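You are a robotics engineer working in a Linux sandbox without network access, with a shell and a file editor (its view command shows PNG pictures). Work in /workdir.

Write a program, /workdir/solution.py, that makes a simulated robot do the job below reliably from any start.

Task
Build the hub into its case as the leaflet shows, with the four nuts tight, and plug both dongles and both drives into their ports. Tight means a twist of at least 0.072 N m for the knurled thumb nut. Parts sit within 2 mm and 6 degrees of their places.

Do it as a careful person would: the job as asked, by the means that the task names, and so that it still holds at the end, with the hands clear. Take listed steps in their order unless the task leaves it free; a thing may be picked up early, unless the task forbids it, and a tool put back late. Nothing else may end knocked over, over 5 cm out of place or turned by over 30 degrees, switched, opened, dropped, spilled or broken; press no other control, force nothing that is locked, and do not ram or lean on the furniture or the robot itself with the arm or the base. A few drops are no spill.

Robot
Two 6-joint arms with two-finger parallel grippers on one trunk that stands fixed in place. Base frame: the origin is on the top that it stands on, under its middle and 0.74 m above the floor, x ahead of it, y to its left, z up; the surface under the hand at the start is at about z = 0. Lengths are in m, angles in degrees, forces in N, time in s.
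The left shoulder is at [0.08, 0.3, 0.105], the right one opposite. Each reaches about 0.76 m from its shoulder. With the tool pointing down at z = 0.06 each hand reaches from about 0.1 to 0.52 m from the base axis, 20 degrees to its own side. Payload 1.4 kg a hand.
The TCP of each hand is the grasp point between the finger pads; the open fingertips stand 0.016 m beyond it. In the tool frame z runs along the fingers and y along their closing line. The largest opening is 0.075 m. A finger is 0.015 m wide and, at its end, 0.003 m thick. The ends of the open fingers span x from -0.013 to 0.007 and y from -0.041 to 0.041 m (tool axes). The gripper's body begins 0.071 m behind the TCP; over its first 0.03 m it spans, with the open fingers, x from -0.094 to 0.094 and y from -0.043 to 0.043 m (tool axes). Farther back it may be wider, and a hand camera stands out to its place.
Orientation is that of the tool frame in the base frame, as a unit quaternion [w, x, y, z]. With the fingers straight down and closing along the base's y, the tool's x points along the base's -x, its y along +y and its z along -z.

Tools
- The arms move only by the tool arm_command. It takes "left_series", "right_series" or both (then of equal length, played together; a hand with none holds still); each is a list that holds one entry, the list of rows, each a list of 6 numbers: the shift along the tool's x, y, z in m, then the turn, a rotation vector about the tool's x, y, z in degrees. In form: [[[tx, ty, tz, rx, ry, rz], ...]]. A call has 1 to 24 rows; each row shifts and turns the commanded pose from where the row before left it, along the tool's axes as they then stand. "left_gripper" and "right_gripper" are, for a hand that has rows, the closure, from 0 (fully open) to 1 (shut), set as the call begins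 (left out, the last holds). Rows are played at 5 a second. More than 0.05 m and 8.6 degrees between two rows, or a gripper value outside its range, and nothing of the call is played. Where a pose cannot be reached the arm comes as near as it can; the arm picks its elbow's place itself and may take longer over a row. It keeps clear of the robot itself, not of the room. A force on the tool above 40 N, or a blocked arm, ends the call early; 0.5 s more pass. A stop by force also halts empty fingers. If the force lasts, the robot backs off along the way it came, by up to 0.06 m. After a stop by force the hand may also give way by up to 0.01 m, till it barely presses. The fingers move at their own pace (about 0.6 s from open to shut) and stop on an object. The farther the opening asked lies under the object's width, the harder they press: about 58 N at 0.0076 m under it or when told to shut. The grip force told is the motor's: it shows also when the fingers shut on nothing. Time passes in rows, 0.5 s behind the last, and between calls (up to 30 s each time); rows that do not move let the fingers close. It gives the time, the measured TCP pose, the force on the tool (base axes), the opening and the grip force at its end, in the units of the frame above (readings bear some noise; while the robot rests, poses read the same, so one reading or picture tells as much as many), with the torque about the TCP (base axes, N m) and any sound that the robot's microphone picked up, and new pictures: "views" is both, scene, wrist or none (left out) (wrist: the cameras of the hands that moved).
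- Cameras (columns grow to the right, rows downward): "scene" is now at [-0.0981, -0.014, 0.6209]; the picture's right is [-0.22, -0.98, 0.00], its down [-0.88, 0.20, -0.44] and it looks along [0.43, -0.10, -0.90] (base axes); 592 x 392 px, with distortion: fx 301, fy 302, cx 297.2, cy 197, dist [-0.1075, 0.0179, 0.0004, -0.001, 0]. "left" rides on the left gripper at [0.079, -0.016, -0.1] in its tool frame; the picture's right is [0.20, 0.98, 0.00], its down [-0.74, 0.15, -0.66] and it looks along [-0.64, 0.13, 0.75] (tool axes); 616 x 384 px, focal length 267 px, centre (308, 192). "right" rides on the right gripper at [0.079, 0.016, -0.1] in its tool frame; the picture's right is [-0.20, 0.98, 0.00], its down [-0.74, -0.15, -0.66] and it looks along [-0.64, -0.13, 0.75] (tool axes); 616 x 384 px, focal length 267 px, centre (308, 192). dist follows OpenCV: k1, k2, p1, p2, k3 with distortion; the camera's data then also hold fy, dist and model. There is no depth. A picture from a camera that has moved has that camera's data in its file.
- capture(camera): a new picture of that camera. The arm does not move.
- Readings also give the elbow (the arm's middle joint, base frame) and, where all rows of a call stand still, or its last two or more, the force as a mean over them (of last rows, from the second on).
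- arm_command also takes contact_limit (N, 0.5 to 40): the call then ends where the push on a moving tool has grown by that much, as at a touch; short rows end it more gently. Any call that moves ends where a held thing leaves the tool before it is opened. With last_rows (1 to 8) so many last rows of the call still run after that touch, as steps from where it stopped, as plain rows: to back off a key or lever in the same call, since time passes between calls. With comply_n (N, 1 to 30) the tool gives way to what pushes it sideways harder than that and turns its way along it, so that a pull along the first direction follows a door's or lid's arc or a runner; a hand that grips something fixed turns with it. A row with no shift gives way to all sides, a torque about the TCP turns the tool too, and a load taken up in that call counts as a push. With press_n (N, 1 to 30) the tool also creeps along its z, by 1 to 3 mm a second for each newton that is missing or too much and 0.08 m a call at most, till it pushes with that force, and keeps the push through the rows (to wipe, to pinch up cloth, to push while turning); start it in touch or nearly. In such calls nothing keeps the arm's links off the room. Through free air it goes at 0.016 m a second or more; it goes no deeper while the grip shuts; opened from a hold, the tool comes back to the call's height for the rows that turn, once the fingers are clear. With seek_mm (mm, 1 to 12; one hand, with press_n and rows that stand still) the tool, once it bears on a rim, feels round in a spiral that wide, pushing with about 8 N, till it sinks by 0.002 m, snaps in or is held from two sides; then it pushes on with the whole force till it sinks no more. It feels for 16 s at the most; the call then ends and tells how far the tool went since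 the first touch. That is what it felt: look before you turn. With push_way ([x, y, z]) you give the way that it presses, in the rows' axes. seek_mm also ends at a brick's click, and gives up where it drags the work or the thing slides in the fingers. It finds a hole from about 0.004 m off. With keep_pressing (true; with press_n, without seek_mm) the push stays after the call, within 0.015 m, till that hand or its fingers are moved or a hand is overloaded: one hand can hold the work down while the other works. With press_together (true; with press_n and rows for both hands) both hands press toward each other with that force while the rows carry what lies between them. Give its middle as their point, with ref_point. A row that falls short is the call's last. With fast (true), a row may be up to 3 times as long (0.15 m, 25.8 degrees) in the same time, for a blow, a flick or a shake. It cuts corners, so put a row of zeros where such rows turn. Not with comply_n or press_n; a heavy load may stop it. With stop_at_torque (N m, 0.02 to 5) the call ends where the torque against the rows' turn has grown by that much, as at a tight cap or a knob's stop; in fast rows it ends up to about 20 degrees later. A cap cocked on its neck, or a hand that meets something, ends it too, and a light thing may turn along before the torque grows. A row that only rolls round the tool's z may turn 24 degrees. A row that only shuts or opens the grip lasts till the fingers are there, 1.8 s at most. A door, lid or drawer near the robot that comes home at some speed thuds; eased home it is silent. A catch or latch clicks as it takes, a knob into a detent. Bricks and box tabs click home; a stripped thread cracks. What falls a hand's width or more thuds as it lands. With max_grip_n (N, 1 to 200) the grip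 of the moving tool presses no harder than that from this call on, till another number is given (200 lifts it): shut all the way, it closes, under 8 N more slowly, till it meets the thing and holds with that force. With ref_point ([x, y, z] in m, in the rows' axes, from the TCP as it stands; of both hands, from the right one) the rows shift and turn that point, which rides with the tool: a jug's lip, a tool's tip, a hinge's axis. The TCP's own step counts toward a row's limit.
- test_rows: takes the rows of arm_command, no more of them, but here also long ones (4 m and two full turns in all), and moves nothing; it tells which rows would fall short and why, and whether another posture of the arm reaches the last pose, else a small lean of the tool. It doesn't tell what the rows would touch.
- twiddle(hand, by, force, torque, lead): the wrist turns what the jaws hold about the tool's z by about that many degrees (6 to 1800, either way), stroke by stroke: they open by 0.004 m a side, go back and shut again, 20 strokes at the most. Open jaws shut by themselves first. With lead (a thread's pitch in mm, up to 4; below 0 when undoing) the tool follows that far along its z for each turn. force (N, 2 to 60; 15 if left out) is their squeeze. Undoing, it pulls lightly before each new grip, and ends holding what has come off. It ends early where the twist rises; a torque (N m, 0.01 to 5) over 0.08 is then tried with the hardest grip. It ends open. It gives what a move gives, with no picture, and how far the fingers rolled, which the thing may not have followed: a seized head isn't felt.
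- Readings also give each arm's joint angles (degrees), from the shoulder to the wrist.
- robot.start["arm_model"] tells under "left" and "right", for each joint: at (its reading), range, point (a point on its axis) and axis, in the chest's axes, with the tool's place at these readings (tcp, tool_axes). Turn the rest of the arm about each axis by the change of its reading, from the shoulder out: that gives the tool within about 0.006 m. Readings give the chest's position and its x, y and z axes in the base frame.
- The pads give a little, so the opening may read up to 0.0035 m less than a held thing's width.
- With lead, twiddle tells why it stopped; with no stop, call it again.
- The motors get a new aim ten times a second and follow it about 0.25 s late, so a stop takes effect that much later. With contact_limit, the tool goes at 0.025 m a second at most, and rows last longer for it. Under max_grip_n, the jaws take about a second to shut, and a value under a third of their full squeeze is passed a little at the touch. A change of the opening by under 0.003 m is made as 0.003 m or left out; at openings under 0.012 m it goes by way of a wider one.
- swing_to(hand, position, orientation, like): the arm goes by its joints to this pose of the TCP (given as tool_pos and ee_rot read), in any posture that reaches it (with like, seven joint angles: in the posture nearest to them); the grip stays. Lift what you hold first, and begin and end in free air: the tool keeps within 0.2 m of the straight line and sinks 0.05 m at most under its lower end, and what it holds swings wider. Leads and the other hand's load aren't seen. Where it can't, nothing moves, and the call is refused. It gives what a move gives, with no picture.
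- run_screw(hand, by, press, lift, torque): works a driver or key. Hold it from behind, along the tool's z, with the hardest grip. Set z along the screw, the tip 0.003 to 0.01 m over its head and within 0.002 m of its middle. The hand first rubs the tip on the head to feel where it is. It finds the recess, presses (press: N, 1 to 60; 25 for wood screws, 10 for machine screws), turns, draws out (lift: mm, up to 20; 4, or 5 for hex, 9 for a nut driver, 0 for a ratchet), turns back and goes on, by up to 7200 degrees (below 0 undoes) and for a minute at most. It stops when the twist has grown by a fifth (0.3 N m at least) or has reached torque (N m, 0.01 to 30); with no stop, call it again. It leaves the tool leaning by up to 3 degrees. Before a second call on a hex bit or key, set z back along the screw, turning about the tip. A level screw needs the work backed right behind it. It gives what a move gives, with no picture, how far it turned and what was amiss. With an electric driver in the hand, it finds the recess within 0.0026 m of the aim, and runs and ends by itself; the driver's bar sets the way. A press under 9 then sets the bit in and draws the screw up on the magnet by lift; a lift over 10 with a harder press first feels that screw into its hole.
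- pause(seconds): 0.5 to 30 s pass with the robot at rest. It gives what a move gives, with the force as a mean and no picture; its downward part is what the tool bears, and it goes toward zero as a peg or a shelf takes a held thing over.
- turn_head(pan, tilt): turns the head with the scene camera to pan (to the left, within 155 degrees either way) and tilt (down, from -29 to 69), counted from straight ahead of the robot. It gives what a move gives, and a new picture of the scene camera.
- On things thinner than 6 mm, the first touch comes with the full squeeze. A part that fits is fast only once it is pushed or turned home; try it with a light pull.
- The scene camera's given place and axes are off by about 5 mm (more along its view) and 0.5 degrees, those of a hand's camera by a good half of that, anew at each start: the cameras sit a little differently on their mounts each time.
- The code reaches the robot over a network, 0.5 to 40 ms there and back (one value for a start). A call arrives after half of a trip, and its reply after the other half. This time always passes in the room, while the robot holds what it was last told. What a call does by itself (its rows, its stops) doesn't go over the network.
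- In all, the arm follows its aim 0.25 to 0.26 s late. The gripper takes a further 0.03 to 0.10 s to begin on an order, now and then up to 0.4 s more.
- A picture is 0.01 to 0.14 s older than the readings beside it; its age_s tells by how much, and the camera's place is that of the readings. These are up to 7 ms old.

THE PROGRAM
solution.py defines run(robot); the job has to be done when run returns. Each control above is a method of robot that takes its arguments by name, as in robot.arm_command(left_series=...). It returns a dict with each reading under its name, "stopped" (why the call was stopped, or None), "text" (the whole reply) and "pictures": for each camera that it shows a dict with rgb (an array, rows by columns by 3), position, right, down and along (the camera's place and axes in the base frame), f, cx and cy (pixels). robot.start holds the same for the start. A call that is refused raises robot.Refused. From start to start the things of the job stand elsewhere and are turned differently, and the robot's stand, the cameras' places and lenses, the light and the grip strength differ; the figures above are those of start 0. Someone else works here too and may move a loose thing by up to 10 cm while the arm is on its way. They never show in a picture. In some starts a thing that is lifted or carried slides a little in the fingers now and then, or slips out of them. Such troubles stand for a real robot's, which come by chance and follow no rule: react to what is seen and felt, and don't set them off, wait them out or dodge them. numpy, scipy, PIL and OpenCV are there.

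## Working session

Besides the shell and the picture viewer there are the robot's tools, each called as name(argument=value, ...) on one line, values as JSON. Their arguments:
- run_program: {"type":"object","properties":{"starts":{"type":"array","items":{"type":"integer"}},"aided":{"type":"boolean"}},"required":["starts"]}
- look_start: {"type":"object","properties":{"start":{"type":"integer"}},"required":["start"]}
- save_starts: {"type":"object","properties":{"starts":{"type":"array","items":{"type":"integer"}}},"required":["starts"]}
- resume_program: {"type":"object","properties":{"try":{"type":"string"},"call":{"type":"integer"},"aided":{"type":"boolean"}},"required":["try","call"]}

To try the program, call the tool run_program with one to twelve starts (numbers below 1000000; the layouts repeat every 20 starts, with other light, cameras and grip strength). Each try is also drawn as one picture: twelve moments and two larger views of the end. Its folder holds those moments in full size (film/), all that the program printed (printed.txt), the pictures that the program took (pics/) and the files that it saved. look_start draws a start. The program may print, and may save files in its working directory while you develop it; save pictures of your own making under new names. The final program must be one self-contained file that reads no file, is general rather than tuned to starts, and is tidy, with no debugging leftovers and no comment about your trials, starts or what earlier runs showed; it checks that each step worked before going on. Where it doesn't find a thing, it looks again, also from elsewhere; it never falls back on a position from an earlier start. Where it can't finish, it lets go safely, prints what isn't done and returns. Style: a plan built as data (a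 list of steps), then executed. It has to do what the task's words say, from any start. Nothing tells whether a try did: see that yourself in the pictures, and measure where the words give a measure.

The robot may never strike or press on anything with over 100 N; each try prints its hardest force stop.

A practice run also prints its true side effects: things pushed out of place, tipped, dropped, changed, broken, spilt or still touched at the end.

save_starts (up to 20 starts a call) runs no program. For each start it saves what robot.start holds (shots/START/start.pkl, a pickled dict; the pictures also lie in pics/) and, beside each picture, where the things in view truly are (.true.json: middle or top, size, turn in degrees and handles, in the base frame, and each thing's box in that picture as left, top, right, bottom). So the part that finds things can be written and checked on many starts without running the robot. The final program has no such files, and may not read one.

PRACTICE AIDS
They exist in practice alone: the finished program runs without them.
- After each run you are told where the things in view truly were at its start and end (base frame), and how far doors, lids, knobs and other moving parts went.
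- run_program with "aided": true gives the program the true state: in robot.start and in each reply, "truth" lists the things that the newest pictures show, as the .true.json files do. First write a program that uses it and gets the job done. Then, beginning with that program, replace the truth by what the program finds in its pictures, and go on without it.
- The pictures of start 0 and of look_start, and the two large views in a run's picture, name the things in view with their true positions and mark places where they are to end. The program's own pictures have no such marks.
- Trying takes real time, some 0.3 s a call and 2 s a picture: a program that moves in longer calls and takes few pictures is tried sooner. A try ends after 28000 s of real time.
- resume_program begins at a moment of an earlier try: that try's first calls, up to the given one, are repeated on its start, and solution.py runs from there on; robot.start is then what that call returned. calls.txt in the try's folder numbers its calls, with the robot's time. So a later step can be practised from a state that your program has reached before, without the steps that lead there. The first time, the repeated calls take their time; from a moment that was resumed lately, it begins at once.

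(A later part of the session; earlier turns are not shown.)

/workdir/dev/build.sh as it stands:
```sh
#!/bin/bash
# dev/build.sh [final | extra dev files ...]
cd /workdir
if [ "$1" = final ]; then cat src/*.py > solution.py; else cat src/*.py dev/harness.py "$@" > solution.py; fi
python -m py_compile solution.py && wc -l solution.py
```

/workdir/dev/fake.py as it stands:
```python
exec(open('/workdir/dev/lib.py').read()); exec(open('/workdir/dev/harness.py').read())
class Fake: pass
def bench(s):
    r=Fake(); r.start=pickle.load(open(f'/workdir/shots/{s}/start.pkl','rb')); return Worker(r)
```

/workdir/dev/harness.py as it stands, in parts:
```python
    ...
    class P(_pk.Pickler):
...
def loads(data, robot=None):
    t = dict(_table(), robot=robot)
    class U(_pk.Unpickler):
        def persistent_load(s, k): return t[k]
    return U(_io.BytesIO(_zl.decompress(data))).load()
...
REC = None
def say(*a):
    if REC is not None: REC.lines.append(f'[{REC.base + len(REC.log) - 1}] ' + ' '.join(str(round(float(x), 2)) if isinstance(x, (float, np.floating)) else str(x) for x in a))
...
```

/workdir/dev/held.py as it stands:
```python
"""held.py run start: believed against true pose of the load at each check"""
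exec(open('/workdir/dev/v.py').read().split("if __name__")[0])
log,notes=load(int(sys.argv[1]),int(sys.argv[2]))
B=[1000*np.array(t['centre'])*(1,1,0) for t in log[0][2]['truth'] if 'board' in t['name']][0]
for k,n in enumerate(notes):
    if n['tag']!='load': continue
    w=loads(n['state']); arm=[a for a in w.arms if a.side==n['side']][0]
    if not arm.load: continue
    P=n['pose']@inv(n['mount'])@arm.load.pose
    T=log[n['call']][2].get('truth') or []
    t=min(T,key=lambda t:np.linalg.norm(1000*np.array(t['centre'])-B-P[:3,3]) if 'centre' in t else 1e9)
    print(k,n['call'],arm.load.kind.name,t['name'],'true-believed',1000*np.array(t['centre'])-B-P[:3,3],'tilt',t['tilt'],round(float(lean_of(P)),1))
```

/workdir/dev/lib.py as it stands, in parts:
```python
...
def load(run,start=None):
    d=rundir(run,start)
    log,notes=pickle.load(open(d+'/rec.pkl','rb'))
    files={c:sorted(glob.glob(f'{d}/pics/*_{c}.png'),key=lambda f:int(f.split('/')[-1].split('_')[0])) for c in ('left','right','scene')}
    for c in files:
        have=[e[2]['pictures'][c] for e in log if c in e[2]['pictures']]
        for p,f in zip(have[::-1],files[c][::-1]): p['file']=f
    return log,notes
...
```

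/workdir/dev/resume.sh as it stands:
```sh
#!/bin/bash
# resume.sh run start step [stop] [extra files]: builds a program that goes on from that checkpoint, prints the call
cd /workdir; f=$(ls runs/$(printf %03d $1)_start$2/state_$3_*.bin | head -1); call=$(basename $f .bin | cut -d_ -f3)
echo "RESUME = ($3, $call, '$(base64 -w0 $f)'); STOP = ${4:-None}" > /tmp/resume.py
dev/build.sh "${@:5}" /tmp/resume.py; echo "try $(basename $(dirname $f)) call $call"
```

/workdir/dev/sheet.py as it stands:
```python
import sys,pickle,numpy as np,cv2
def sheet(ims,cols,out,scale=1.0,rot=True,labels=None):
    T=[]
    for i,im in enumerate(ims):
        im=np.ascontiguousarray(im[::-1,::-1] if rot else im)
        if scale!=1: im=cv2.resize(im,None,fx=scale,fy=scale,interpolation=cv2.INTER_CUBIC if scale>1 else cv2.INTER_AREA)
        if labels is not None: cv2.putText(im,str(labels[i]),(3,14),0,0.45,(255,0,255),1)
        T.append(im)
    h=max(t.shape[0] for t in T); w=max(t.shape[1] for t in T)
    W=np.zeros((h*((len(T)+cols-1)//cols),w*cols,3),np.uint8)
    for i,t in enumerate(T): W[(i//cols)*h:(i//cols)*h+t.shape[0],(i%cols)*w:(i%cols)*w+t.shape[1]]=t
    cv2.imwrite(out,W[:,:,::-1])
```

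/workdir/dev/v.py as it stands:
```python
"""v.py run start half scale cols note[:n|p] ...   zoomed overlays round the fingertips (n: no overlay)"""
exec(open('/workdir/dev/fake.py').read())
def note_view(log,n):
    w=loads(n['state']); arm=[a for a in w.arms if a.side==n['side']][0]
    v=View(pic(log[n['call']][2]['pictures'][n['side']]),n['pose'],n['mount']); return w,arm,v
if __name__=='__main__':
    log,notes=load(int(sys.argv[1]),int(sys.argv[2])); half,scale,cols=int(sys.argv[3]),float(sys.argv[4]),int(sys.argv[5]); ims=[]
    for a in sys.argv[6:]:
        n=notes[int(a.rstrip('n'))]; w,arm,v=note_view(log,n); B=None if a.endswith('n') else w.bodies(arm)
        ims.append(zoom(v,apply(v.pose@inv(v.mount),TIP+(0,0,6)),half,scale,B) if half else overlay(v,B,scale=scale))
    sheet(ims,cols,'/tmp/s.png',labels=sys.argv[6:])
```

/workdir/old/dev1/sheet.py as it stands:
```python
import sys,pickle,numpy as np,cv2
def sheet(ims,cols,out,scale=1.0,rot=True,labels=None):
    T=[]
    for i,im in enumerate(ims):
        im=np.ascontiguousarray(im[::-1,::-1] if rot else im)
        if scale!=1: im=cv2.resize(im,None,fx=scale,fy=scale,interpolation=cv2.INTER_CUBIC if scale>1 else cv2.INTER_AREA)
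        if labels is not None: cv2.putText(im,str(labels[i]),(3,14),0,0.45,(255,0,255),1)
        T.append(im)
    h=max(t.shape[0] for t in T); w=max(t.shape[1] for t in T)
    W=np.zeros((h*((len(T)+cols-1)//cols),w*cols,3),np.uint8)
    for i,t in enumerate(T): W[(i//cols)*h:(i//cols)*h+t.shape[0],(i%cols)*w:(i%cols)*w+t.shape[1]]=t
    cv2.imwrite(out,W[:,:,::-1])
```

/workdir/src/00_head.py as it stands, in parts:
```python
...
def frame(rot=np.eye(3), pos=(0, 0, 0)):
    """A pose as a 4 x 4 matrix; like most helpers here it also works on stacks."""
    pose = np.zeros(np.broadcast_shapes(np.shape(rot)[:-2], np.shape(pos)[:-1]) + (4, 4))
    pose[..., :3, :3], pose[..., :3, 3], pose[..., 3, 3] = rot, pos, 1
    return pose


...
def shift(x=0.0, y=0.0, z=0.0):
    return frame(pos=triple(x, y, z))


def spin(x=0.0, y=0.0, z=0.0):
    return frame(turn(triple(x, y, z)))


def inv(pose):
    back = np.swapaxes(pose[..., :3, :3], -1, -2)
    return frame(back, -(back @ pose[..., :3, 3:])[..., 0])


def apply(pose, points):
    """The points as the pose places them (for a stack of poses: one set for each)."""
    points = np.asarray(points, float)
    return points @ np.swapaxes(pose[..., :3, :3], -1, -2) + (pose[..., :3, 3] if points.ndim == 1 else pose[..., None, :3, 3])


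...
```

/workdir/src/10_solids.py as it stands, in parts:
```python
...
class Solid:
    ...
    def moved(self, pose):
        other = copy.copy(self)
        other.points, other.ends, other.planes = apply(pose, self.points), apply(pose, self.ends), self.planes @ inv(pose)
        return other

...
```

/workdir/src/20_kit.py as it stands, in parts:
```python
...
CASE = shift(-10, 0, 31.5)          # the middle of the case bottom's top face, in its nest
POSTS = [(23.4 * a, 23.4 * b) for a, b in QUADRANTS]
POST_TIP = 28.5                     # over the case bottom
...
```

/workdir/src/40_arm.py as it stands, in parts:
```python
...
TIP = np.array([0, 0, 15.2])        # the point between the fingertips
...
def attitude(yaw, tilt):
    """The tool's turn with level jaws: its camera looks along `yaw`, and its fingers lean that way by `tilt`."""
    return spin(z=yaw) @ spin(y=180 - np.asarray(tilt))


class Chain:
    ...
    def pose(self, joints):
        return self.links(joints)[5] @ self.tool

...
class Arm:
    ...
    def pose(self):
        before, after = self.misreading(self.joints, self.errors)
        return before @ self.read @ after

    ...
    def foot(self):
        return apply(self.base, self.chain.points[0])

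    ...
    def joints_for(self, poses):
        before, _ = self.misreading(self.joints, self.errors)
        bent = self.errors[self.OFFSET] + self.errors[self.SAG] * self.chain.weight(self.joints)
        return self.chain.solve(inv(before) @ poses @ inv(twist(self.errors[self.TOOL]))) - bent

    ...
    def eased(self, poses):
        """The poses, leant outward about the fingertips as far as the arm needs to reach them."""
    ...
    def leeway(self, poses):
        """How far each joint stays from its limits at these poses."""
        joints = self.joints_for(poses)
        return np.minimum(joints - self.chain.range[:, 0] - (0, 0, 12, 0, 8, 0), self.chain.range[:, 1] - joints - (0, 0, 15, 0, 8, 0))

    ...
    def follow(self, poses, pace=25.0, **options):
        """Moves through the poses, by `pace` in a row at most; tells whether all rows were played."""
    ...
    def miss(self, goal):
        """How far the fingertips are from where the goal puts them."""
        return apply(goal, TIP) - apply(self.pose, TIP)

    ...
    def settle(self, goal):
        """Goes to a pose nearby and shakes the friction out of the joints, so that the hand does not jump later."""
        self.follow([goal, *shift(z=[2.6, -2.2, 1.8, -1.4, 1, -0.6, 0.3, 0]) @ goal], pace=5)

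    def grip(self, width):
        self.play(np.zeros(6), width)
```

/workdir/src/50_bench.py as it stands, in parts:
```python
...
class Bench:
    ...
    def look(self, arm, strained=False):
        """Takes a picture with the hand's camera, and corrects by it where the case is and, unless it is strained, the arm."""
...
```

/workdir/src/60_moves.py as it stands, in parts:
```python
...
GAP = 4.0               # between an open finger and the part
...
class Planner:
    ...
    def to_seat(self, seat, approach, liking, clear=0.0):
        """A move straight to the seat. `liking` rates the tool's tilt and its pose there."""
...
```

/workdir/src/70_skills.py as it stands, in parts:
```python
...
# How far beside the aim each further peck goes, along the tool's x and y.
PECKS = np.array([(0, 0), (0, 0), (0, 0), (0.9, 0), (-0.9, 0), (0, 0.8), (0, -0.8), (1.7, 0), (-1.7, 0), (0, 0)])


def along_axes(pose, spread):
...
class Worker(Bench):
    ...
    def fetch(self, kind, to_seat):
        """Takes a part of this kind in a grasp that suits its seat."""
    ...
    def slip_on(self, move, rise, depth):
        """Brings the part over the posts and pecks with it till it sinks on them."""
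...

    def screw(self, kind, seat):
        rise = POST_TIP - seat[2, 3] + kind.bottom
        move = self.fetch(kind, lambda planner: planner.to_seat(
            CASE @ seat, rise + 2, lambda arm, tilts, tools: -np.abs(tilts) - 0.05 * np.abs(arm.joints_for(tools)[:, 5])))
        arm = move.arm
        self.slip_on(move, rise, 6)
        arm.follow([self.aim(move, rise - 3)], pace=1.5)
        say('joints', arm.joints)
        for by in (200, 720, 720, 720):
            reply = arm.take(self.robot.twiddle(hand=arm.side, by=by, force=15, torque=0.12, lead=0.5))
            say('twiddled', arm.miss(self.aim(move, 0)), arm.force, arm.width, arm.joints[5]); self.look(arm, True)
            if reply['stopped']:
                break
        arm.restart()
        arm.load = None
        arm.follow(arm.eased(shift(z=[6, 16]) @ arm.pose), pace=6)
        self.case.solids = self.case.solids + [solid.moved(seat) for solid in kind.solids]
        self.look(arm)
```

```bash
cd /workdir && export OMP_NUM_THREADS=1; sed -n '/STEP 10/,/STEP 11/p' runs/016_start7/log.txt | grep -v "approached\|CHECK\|closed\|look" | cut -c1-230; python - <<'E'
exec(open('/workdir/dev/lib.py').read())
log,notes=load(16,7)
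for i,e in enumerate(log[:45]):
    if e[0]=='capture': print(i,[(t['centre'],t['yaw'],t['tilt']) for t in e[2]['truth'] if ('nut' in t['name'] and t['centre'][2]>0.03) or 'bottom' in t['name']])
E
```

```text
[317] STEP 10 screw nut [-23.4 -23.4  29.1]
[317]   pick nut right [65.   47.   14.75] lean 0.0 yaw,tilt [-75.   0.] -> [-33.4 -23.4  60.6] [45.  0.] merit -7.21
[319]     locate nut note 1 True share 0.9 n 48 [65.02 47.26 14.75] [0.02 0.26 0.   0.   0.   0.  ]
[325]     grip 8 10.7 27.4
[327]     load note 3 share 0.64 n 47 [-0.98 -0.01 11.71] [ 0.01 -0.09  1.29  0.05  0.01  0.  ]
[330]     load note 5 share 0.49 n 46 [-0.94  0.01 11.67] [ 0.01  0.04  0.04  0.08  0.02 -0.  ]
[335]    peck [0. 0.] [0.06 0.09 1.62] [1.18 2.91 4.2 ]
[336]     load note 7 share 0.63 n 46 [-0.85 -0.   11.64] [-0.03  0.08  0.03  0.15  0.04 -0.  ]
[336]    blocked, sunk [0.31 0.18 1.17]
[337] joints [44.4  37.26 65.81 76.49 89.8  -3.39]
[338]    ! twiddle the arm has no room for the strokes ['fingers rolled: 71.0', 'strokes: 5']
[338] twiddled [-0.62  2.2   0.3 ] [-1.1  -0.01  0.3 ] 11.1 117.41
[341] STEP 11 screw nut [-23.4  23.4  29.1]
2 []
10 [([0.436, 0.042, 0.033], -131.0, 0)]
13 [([0.337, -0.027, 0.07], -12.0, 0), ([0.361, -0.005, 0.043], -90.0, 0)]
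19 [([0.338, -0.029, 0.063], -14.0, 0), ([0.361, -0.005, 0.043], -90.0, 0)]
22 [([0.338, -0.029, 0.063], -77.0, 0)]
24 [([0.331, -0.034, 0.071], -77.0, 2), ([0.354, -0.011, 0.049], -90.0, 2)]
27 [([0.286, -0.374, 0.179], -15.0, 25), ([0.264, -0.374, 0.147], 41.0, 25)]
32 [([0.286, -0.374, 0.179], -15.0, 25), ([0.264, -0.375, 0.147], 41.0, 25)]
35 [([0.286, -0.374, 0.179], -15.0, 25), ([0.337, 0.019, 0.067], -129.0, 0)]
40 [([0.286, -0.374, 0.179], -15.0, 25), ([0.338, 0.018, 0.067], -130.0, 0)]
44 [([0.286, -0.374, 0.179], -15.0, 25), ([0.338, 0.018, 0.066], -130.0, 0)]
```

```bash
cd /workdir && export OMP_NUM_THREADS=1; python - <<'E'
exec(open('/workdir/dev/lib.py').read())
log,notes=load(16,7)
for i in (20,21): print([l for l in log[i][2]['text'].split('\n') if not l.startswith(('left','chest','head'))])
log,notes=load(14,7)
print(log[0][2]['arm_model']['right']['range'])
for i in (398,400,438,440): print([l for l in log[i][2]['text'].split('\n') if l.startswith(('clock','left_joint','left joints','left_tool'))])
E
```

```text
['clock: 598.1', 'right_tool_pos: [0.3399, -0.0286, 0.0778]', 'right_ee_rot: [0.003, -0.405, 0.914, 0.003]', 'right_wrist_force: [-1.5, -1.6, -1.2]', 'right_wrist_torque: [-0.04, 0.0, -0.01]', 'right_grip_width: 0.0107', 'right_finger_force: 27.3', 'right_joint angles: [44.4, 37.2, 0.0, 65.8, 76.6, 89.7, -3.4]', 'right_elbow: [0.188, -0.1742, 0.3151]', "right joints allow a turn about the tool's z of: [120.0, -120.0]"]
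['clock: 645.0', 'right_tool_pos: [0.3376, -0.03, 0.0743]', 'right_ee_rot: [-0.012, 0.64, 0.768, 0.003]', 'right_wrist_force: [-1.1, 0.0, 0.3]', 'right_wrist_torque: [-0.07, -0.14, 0.03]', 'right_grip_width: 0.0111', 'right_finger_force: 20.5', 'right_joint angles: [37.8, 21.1, 0.0, 91.3, 67.5, 88.6, 117.4]', 'right_elbow: [0.1511, -0.23, 0.351]', 'fingers rolled: 71.0', 'strokes: 5', 'stopped: the arm has no room for the strokes']
[[-148.0, 173.0], [-88.0, 118.0], [0.0, 0.0], [2.0, 175.0], [-88.0, 88.0], [2.0, 178.0], [-118.0, 118.0]]
['clock: 695.0', 'left_tool_pos: [0.3362, -0.0366, 0.0837]', 'left_joint angles: [58.5, 34.8, 0.0, 69.7, 73.9, 95.5, -92.9]', "left joints allow a turn about the tool's z of: [20.0, -220.0]"]
['clock: 717.5', 'left_tool_pos: [0.3318, -0.0376, 0.0805]', 'left_joint angles: [59.0, 30.8, 0.0, 76.9, 71.7, 97.1, -117.6]']
['clock: 774.1', 'left_tool_pos: [0.335, 0.01, 0.0814]', 'left_joint angles: [40.0, 24.9, 0.0, 84.2, 68.8, 89.3, 98.0]', "left joints allow a turn about the tool's z of: [220.0, -10.0]"]
['clock: 795.2', 'left_tool_pos: [0.3411, 0.0161, 0.0812]', 'left_joint angles: [51.4, 25.5, 0.0, 83.2, 69.5, 89.5, -95.8]']
```

```bash
cd /workdir && export OMP_NUM_THREADS=1; python - <<'E'
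exec(open('/workdir/dev/fake.py').read())
w=loads(open('runs/014_start7/state_10_317.bin','rb').read())
for arm in w.arms:
    c=arm.chain; print(arm.side,'wrist in tool',apply(inv(c.tool),c.wrist),'axis',c.tool[:3,:3].T@c.axes[5], arm.errors[6:12])
    for x,y in POSTS:
        yaws=np.arange(-180,180,10); P=CASE@shift(x,y,27.5)@attitude(yaws,0)@frame(pos=-TIP)
        L=arm.leeway(P); ok=L.min(1)>1.5
        print((x,y),'r',int(np.linalg.norm(P[0,:2,3]-arm.foot[:2])),''.join('#' if o else str(l.argmin()+1) for o,l in zip(ok,L)), 'j4 leeway',L[:,3].min().round(1),L[:,3].max().round(1),'best j6',arm.joints_for(P)[L[:,3].argmax(),5].round())
E
```

```text
left wrist in tool [ -43.99   -0.04 -166.3 ] axis [ 0.  0. -1.] [ 0.18 -0.6  -0.34  1.58 -0.98  2.  ]
(-23.4, -23.4) r 441 6#########################6666666666 j4 leeway 3.0 18.9 best j6 178.0
(-23.4, 23.4) r 407 66########################6666666666 j4 leeway 11.9 21.9 best j6 173.0
(23.4, -23.4) r 473 66#####44444444444444#####6666666666 j4 leeway -10.8 15.1 best j6 173.0
(23.4, 23.4) r 440 66#########################666666666 j4 leeway 3.5 19.0 best j6 -180.0
right wrist in tool [ -44.05   -0.04 -166.23] axis [-0.  0.  1.] [-0.05  0.61 -0.21  0.11 -0.76  2.7 ]
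(-23.4, -23.4) r 382 6666666666#########################6 j4 leeway 11.1 20.9 best j6 171.0
(-23.4, 23.4) r 416 66666666666########################6 j4 leeway 3.0 18.1 best j6 176.0
(23.4, -23.4) r 418 6666666666########################66 j4 leeway 2.9 18.1 best j6 177.0
(23.4, 23.4) r 448 66666666666#####44444444444444#####6 j4 leeway -12.2 14.3 best j6 171.0
```

```bash
cd /workdir && python - <<'E'
p='src/70_skills.py'; s=open(p).read()
a=s.index("    def screw(")
s=s[:a]+'''    def screw(self, kind, seat):
        """Sets a nut on its post and turns it down, stroke by stroke, till the twist rises."""
        rise = POST_TIP - seat[2, 3] + kind.bottom
        move = self.fetch(kind, lambda planner: planner.to_seat(
            CASE @ seat, rise + 2, lambda arm, tilts, tools: -np.abs(tilts) - 0.05 * np.abs(arm.joints_for(tools)[:, 5] - 100)))
        arm = move.arm
        self.slip_on(move, rise, 6)
        angles = np.linspace(0, -STROKE, 24)
        hold, height = inv(move.part.pose), rise - 2
        for stroke in range(12):
            post = self.case.pose @ inv(CASE) @ move.goal
            turned = arm.follow(post @ shift(z=height - 2) @ spin(z=angles) @ hold, stop_at_torque=0.15)
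            say('stroke', turned, arm.miss(post @ shift(z=height) @ spin(z=angles[-1]) @ hold), arm.force, REC.log[-1][2][arm.side + '_wrist_torque'], arm.joints[5])
            if not turned: self.look(arm, True)
            arm.load = None
            arm.grip(move.width + 2 * GAP)
            if not turned:
                break
            hold, height = move.grasp, 0
            arm.trim = np.zeros(3)
            arm.follow(post @ spin(z=angles[::-1]) @ hold)
            self.look(arm)
            goal = self.case.pose @ inv(CASE) @ move.goal @ hold
            arm.settle(goal)
            say('regrip', arm.miss(goal), [(t['centre'], t['yaw'], t['tilt']) for t in REC.log[-2][2].get('truth') or [] if ('nut' in t['name'] and np.linalg.norm(1000 * np.array(t['centre']) - arm.read[:3, 3]) < 30) or 'bottom' in t['name']])
            arm.grip(move.width - kind.squeeze)
        arm.follow(arm.eased(shift(z=[6, 16]) @ arm.pose), pace=6)
        self.case.solids = self.case.solids + [solid.moved(seat) for solid in kind.solids]
        self.look(arm)


'''
s=s.replace("(1.7, 0), (-1.7, 0), (0, 0)])\n","(1.7, 0), (-1.7, 0), (0, 0)])\nSTROKE = 180\n")
open(p,'w').write(s)
E
dev/resume.sh 14 7 10 12 dev/x_truthfind.py
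```

```text
1363 solution.py
try 014_start7 call 317
```

resume_program(try="014_start7", call=317, aided=true)

```text
start 7: the program ran to its end; ended at 691 s after 83 calls; force stops 0; side effects: hc nut3 is still touched; picture: runs/017_start7/film.png
truly, at the start (base frame, m): soldered hub middle [0.371, 0.13, 0.028], turned -90.0 degrees; case cover middle [0.371, -0.14, 0.026], turned -90.0 degrees; knurled thumb nut middle [0.451, 0.207, 0.015], turned -100.0 degrees; short dongle middle [0.449, 0.105, 0.023], turned -90.0 degrees; long drive middle [0.437, -0.16, 0.023], turned -90.0 degrees; short dongle middle [0.449, -0.115, 0.023], turned -90.0 degrees; long drive middle [0.437, 0.15, 0.023], turned -90.0 degrees; yellow towel middle [0.361, 0.381, 0.022], its own corners [[0.413, 0.492, 0.007], [0.317, 0.48, 0.001], [0.3, 0.423, 0.009], [0.439, 0.289, 0.001]], 20% lying open; teal t-shirt middle [0.318, -0.579, 0.046], its own corners (two of the hem, then the upper outer ends) [[0.219, -0.536, 0.002], [0.251, -0.555, 0.001], [0.221, -0.619, 0.03], [0.221, -0.604, 0.004]], the middle of its top edge [0.376, -0.6, 0.078], 12% lying open; case bottom middle [0.361, -0.005, 0.043], turned -90.0 degrees; case kit board middle [0.371, -0.005, 0.015], turned -90.0 degrees; hub case leaflet middle [0.643, -0.021, 0.133], turned -89.0 degrees
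truly, at the end (base frame, m): soldered hub middle [0.361, -0.005, 0.044], turned -89.0 degrees; case cover middle [0.361, -0.005, 0.055], turned -89.0 degrees; long spacer middle [0.384, -0.028, 0.047], turned 18.0 degrees; short spacer middle [0.338, -0.029, 0.036], turned -136.0 degrees; short spacer middle [0.384, -0.028, 0.036], turned -140.0 degrees; long spacer middle [0.338, -0.029, 0.047], turned -82.0 degrees; knurled thumb nut middle [0.436, 0.042, 0.015], turned -130.0 degrees; knurled thumb nut middle [0.406, 0.003, 0.015], turned -61.0 degrees; knurled thumb nut middle [0.338, -0.029, 0.063], turned -17.0 degrees; short dongle middle [0.449, 0.105, 0.023], turned -90.0 degrees; long drive middle [0.437, -0.16, 0.023], turned -90.0 degrees; short dongle middle [0.449, -0.115, 0.023], turned -90.0 degrees; long drive middle [0.437, 0.15, 0.023], turned -90.0 degrees; case bottom middle [0.361, -0.005, 0.043], turned -89.0 degrees; case kit board middle [0.371, -0.005, 0.015], turned -90.0 degrees; teal t-shirt middle [0.318, -0.579, 0.046], its own corners (two of the hem, then the upper outer ends) [[0.219, -0.536, 0.002], [0.251, -0.555, 0.001], [0.221, -0.619, 0.03], [0.221, -0.604, 0.004]], the middle of its top edge [0.376, -0.6, 0.078], 12% lying open
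[400] ENDED the nut does not go onto the posts
[400] cpu 6.84
```

```bash
cd /workdir && export OMP_NUM_THREADS=1; sed -n '/STEP 10/,/STEP 12/p' runs/017_start7/log.txt | grep  "pick\|peck\|sunk\|load\|stroke\|regrip\|!" | cut -c1-150 | head -24;  python dev/held.py 17 7 | awk '{$3="";$4="";$5="";$6="";$7="";print}' | sed 's/  */ /g' | head -12| paste -sd';'; python dev/v.py 17 7 30 4.5 4 3 5 7 12
```

```text
[317]   pick nut left [ 80.   212.    14.75] lean 0.0 yaw,tilt [-15.   0.] -> [-33.4 -23.4  60.6] [60.  0.] merit -6.73
[325]     load note 3 share 0.55 n 50 [ 0.13 -0.04 11.17] [ 0.17 -0.09  1.2  -0.01 -0.04  0.  ]
[328]     load note 5 share 0.59 n 51 [ 0.2  -0.08 11.16] [-0.08 -0.02  0.01 -0.01 -0.05 -0.  ]
[333]    peck [0. 0.] [0.42 0.36 0.67] [-0.49 -0.8   4.7 ]
[334]     load note 7 share 0.71 n 52 [ 0.3  -0.11 11.14] [-0.11 -0.    0.02  0.04  0.14  0.  ]
[334]    blocked, sunk [ 0.33  0.75 -0.26]
[334]     load note 8 share 0.64 n 50 [ 0.21 -0.1  11.32] [ 0.09 -0.02  0.08 -0.1  -0.39 -0.  ]
[336]     load note 10 share 0.76 n 52 [ 0.27 -0.12 11.13] [-0.06  0.    0.19  0.06  0.23 -0.  ]
[341]    peck [0. 0.] [-0.2   1.67  0.45] [ 2.42 -2.58  3.2 ]
[342]     load note 12 share 0.64 n 52 [ 0.38 -0.13 11.1 ] [-0.1   0.02  0.03 -0.01 -0.03 -0.  ]
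[342]    blocked, sunk [ 0.33  0.71 -0.32]
[342]     load note 13 share 0.65 n 51 [ 0.2  -0.12 11.34] [ 0.16 -0.03  0.08 -0.03 -0.13 -0.  ]
[344]     load note 15 share 0.67 n 52 [ 0.3  -0.13 11.18] [-0.1   0.01  0.17  0.    0.02  0.  ]
[346]    peck [0. 0.] [-0.35  0.36  0.59] [ 4.03 -3.57  4.6 ]
[347]     load note 17 share 0.56 n 52 [ 0.39 -0.14 11.14] [-0.09  0.01  0.04 -0.01 -0.05 -0.  ]
[347]    blocked, sunk [ 0.26  0.7  -0.29]
[347]     load note 18 share 0.59 n 53 [ 0.23 -0.13 11.33] [ 0.15 -0.03  0.09 -0.06 -0.21 -0.  ]
[349]     load note 20 share 0.7 n 51 [ 0.37 -0.13 11.16] [-0.14  0.04  0.18 -0.01 -0.03  0.  ]
[352]    peck [0.9 0. ] [0.47 1.54 0.56] [ 3.42 -2.98  2.8 ]
[353]     load note 22 share 0.58 n 50 [ 0.42 -0.15 11.12] [-0.05 -0.01  0.04 -0.02 -0.06  0.  ]
[353]    blocked, sunk [ 0.25  0.76 -0.33]
[353]     load note 23 share 0.59 n 53 [ 0.25 -0.13 11.34] [ 0.16 -0.03  0.1  -0.1  -0.36 -0.  ]
[355]     load note 25 share 0.64 n 52 [ 0.39 -0.11 11.13] [-0.12  0.05  0.21 -0.   -0.   -0.  ]
[360]    peck [-0.9  0. ] [-0.03  0.72  0.55] [ 4.94 -5.46  3.5 ]
3 8 [ 1. -0.09 -1.54] tilt 1 0.7;5 11 [ 0.18 1.34 -1.57] tilt 0 0.3;7 17 [ 0.67 1.14 -1.52] tilt 0 0.5;8 17 [ 0.63 1.06 -1.33] tilt 0 0.4;10 19 [ 0.78 1.44 -1.32] tilt 1 0.2;12 25 [ 0.41 0.68 -1.58] tilt 0 1.3;13 25 [ 0.34 0.53 -1.34] tilt 0 1.1;15 27 [ 0.09 1.32 -1.26] tilt 1 0.8;17 30 [ 0.34 0.7 -1.55] tilt 0 0.8;18 30 [ 0.27 0.56 -1.35] tilt 0 0.6;20 32 [ 0.22 1.24 -1.29] tilt 1 0.3;22 36 [ 0.37 0.72 -1.58] tilt 0 0.7
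```

View /tmp/s.png

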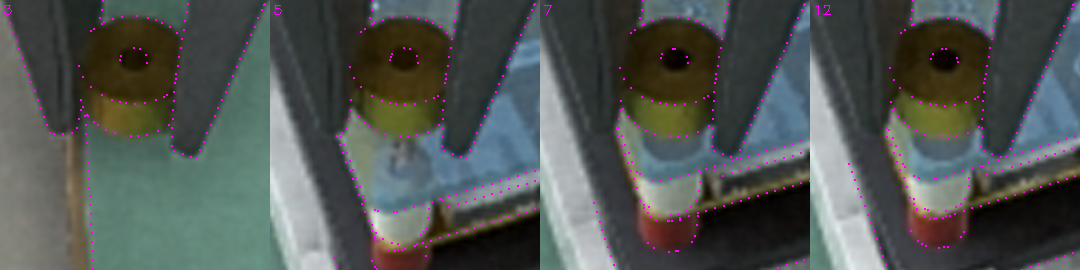

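```bash
cd /workdir && export OMP_NUM_THREADS=1; cat > dev/bias.py <<'E'
"""bias.py run:start ...: for each pick, the in-hand prior, the fitted and the true offset (tool x, z)"""
exec(open('/workdir/dev/v.py').read().split("if __name__")[0])
import re
for a in sys.argv[1:]:
    r,s=map(int,a.split(':')); log,notes=load(r,s)
    B=[1000*np.array(t['centre'])*(1,1,0) for e in log for t in e[2].get('truth') or [] if 'board' in t['name']][0]
    picks=[];prev=None
    for k,n in enumerate(notes):
        w=loads(n['state']); arm=[a for a in w.arms if a.side==n['side']][0]
        if not arm.load: prev=None; continue
        if prev is None: prev=dict(name=arm.load.kind.name,prior=arm.load.pose[:3,3].copy(),fit=[],true=[],k=k); picks.append(prev)
        tool=n['pose']@inv(n['mount'])
        if n['tag']=='load': prev['fit'].append(arm.load.pose[:3,3].copy())
        else:
            T=[apply(inv(tool),1000*np.array(t['centre'])-B) for t in log[n['call']][2].get('truth') or [] if 'centre' in t]
            t=min(T,key=lambda t:np.linalg.norm(t-arm.load.pose[:3,3]))
            if len(prev['true'])<4: prev['true'].append(t)
    for p in picks:
        if p['name']!='hub': print(a,p['k'],p['name'][:5],'prior',p['prior'][::2],'fit-prior',(p['fit'][0]-p['prior'])[::2],'true-prior',(np.mean(p['true'],0)-p['prior']),len(p['true']))
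E
python dev/bias.py 14:0 14:7 16:7 17:7
```

```text
14:0 10 short prior [ 1.13 13.66] fit-prior [-0.41 -1.38] true-prior [-0.32 -0.37 -1.47] 3
14:0 18 short prior [ 0.81 13.44] fit-prior [0.17 0.48] true-prior [-0.01  0.41  0.32] 3
14:0 26 short prior [-1.04 11.91] fit-prior [-0.3  -1.27] true-prior [-0.18 -0.07 -1.28] 3
14:0 34 short prior [-0.06 11.57] fit-prior [-0.1  -0.41] true-prior [ 0.78 -0.17 -1.47] 3
14:0 60 long  prior [-0.5  14.04] fit-prior [-0. -0.] true-prior [-4.83  0.13 -1.16] 3
14:0 68 long  prior [-0.93 13.26] fit-prior [-0.24 -1.05] true-prior [-0.46  0.09 -0.77] 3
14:0 76 long  prior [ 0.78 13.85] fit-prior [0.14 0.61] true-prior [0.23 0.09 0.63] 3
14:7 10 short prior [-0.37 12.38] fit-prior [-0.4  -1.59] true-prior [-0.56 -0.32 -1.64] 4
14:7 26 short prior [ 0.7  13.24] fit-prior [-0.3  -1.21] true-prior [-0.11 -0.15 -1.24] 4
14:7 38 short prior [ 0.41 11.92] fit-prior [-0.24 -0.95] true-prior [-0.3   0.17 -0.73] 3
14:7 46 short prior [ 0.68 11.57] fit-prior [-0.08 -0.19] true-prior [-0.29  0.03 -0.23] 4
14:7 76 long  prior [-0.19 13.58] fit-prior [-0.21 -0.89] true-prior [-0.19  0.12 -0.77] 3
14:7 84 long  prior [ 0.05 13.49] fit-prior [-0.1  -0.31] true-prior [-0.55 -0.36  0.14] 3
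14:7 92 long  prior [ 0.29 14.  ] fit-prior [-0.4  -2.03] true-prior [-0.64  0.08 -0.03] 4
14:7 104 long  prior [-0.65 13.85] fit-prior [-0.32 -1.52] true-prior [ 0.23 -0.17  0.02] 3
14:7 112 cover prior [-0.67 11.1 ] fit-prior [-0.45  0.02] true-prior [-0.56 -0.04  0.17] 3
14:7 120 nut prior [-0.23 11.48] fit-prior [-0.23 -0.84] true-prior [0.51 0.09 0.12] 4
14:7 161 nut prior [ 0.13 13.12] fit-prior [-0.02 -0.22] true-prior [-0.54 -0.21  0.39] 4
16:7 2 nut prior [-0.89 13.  ] fit-prior [-0.09 -1.29] true-prior [ 0.76  0.06 -1.95] 4
16:7 12 nut prior [-0.88 13.14] fit-prior [-0.17 -1.12] true-prior [-0.8  -0.01 -0.2 ] 4
17:7 2 nut prior [ 0.32 12.37] fit-prior [-0.19 -1.2 ] true-prior [-1.4   0.1   0.26] 4
```

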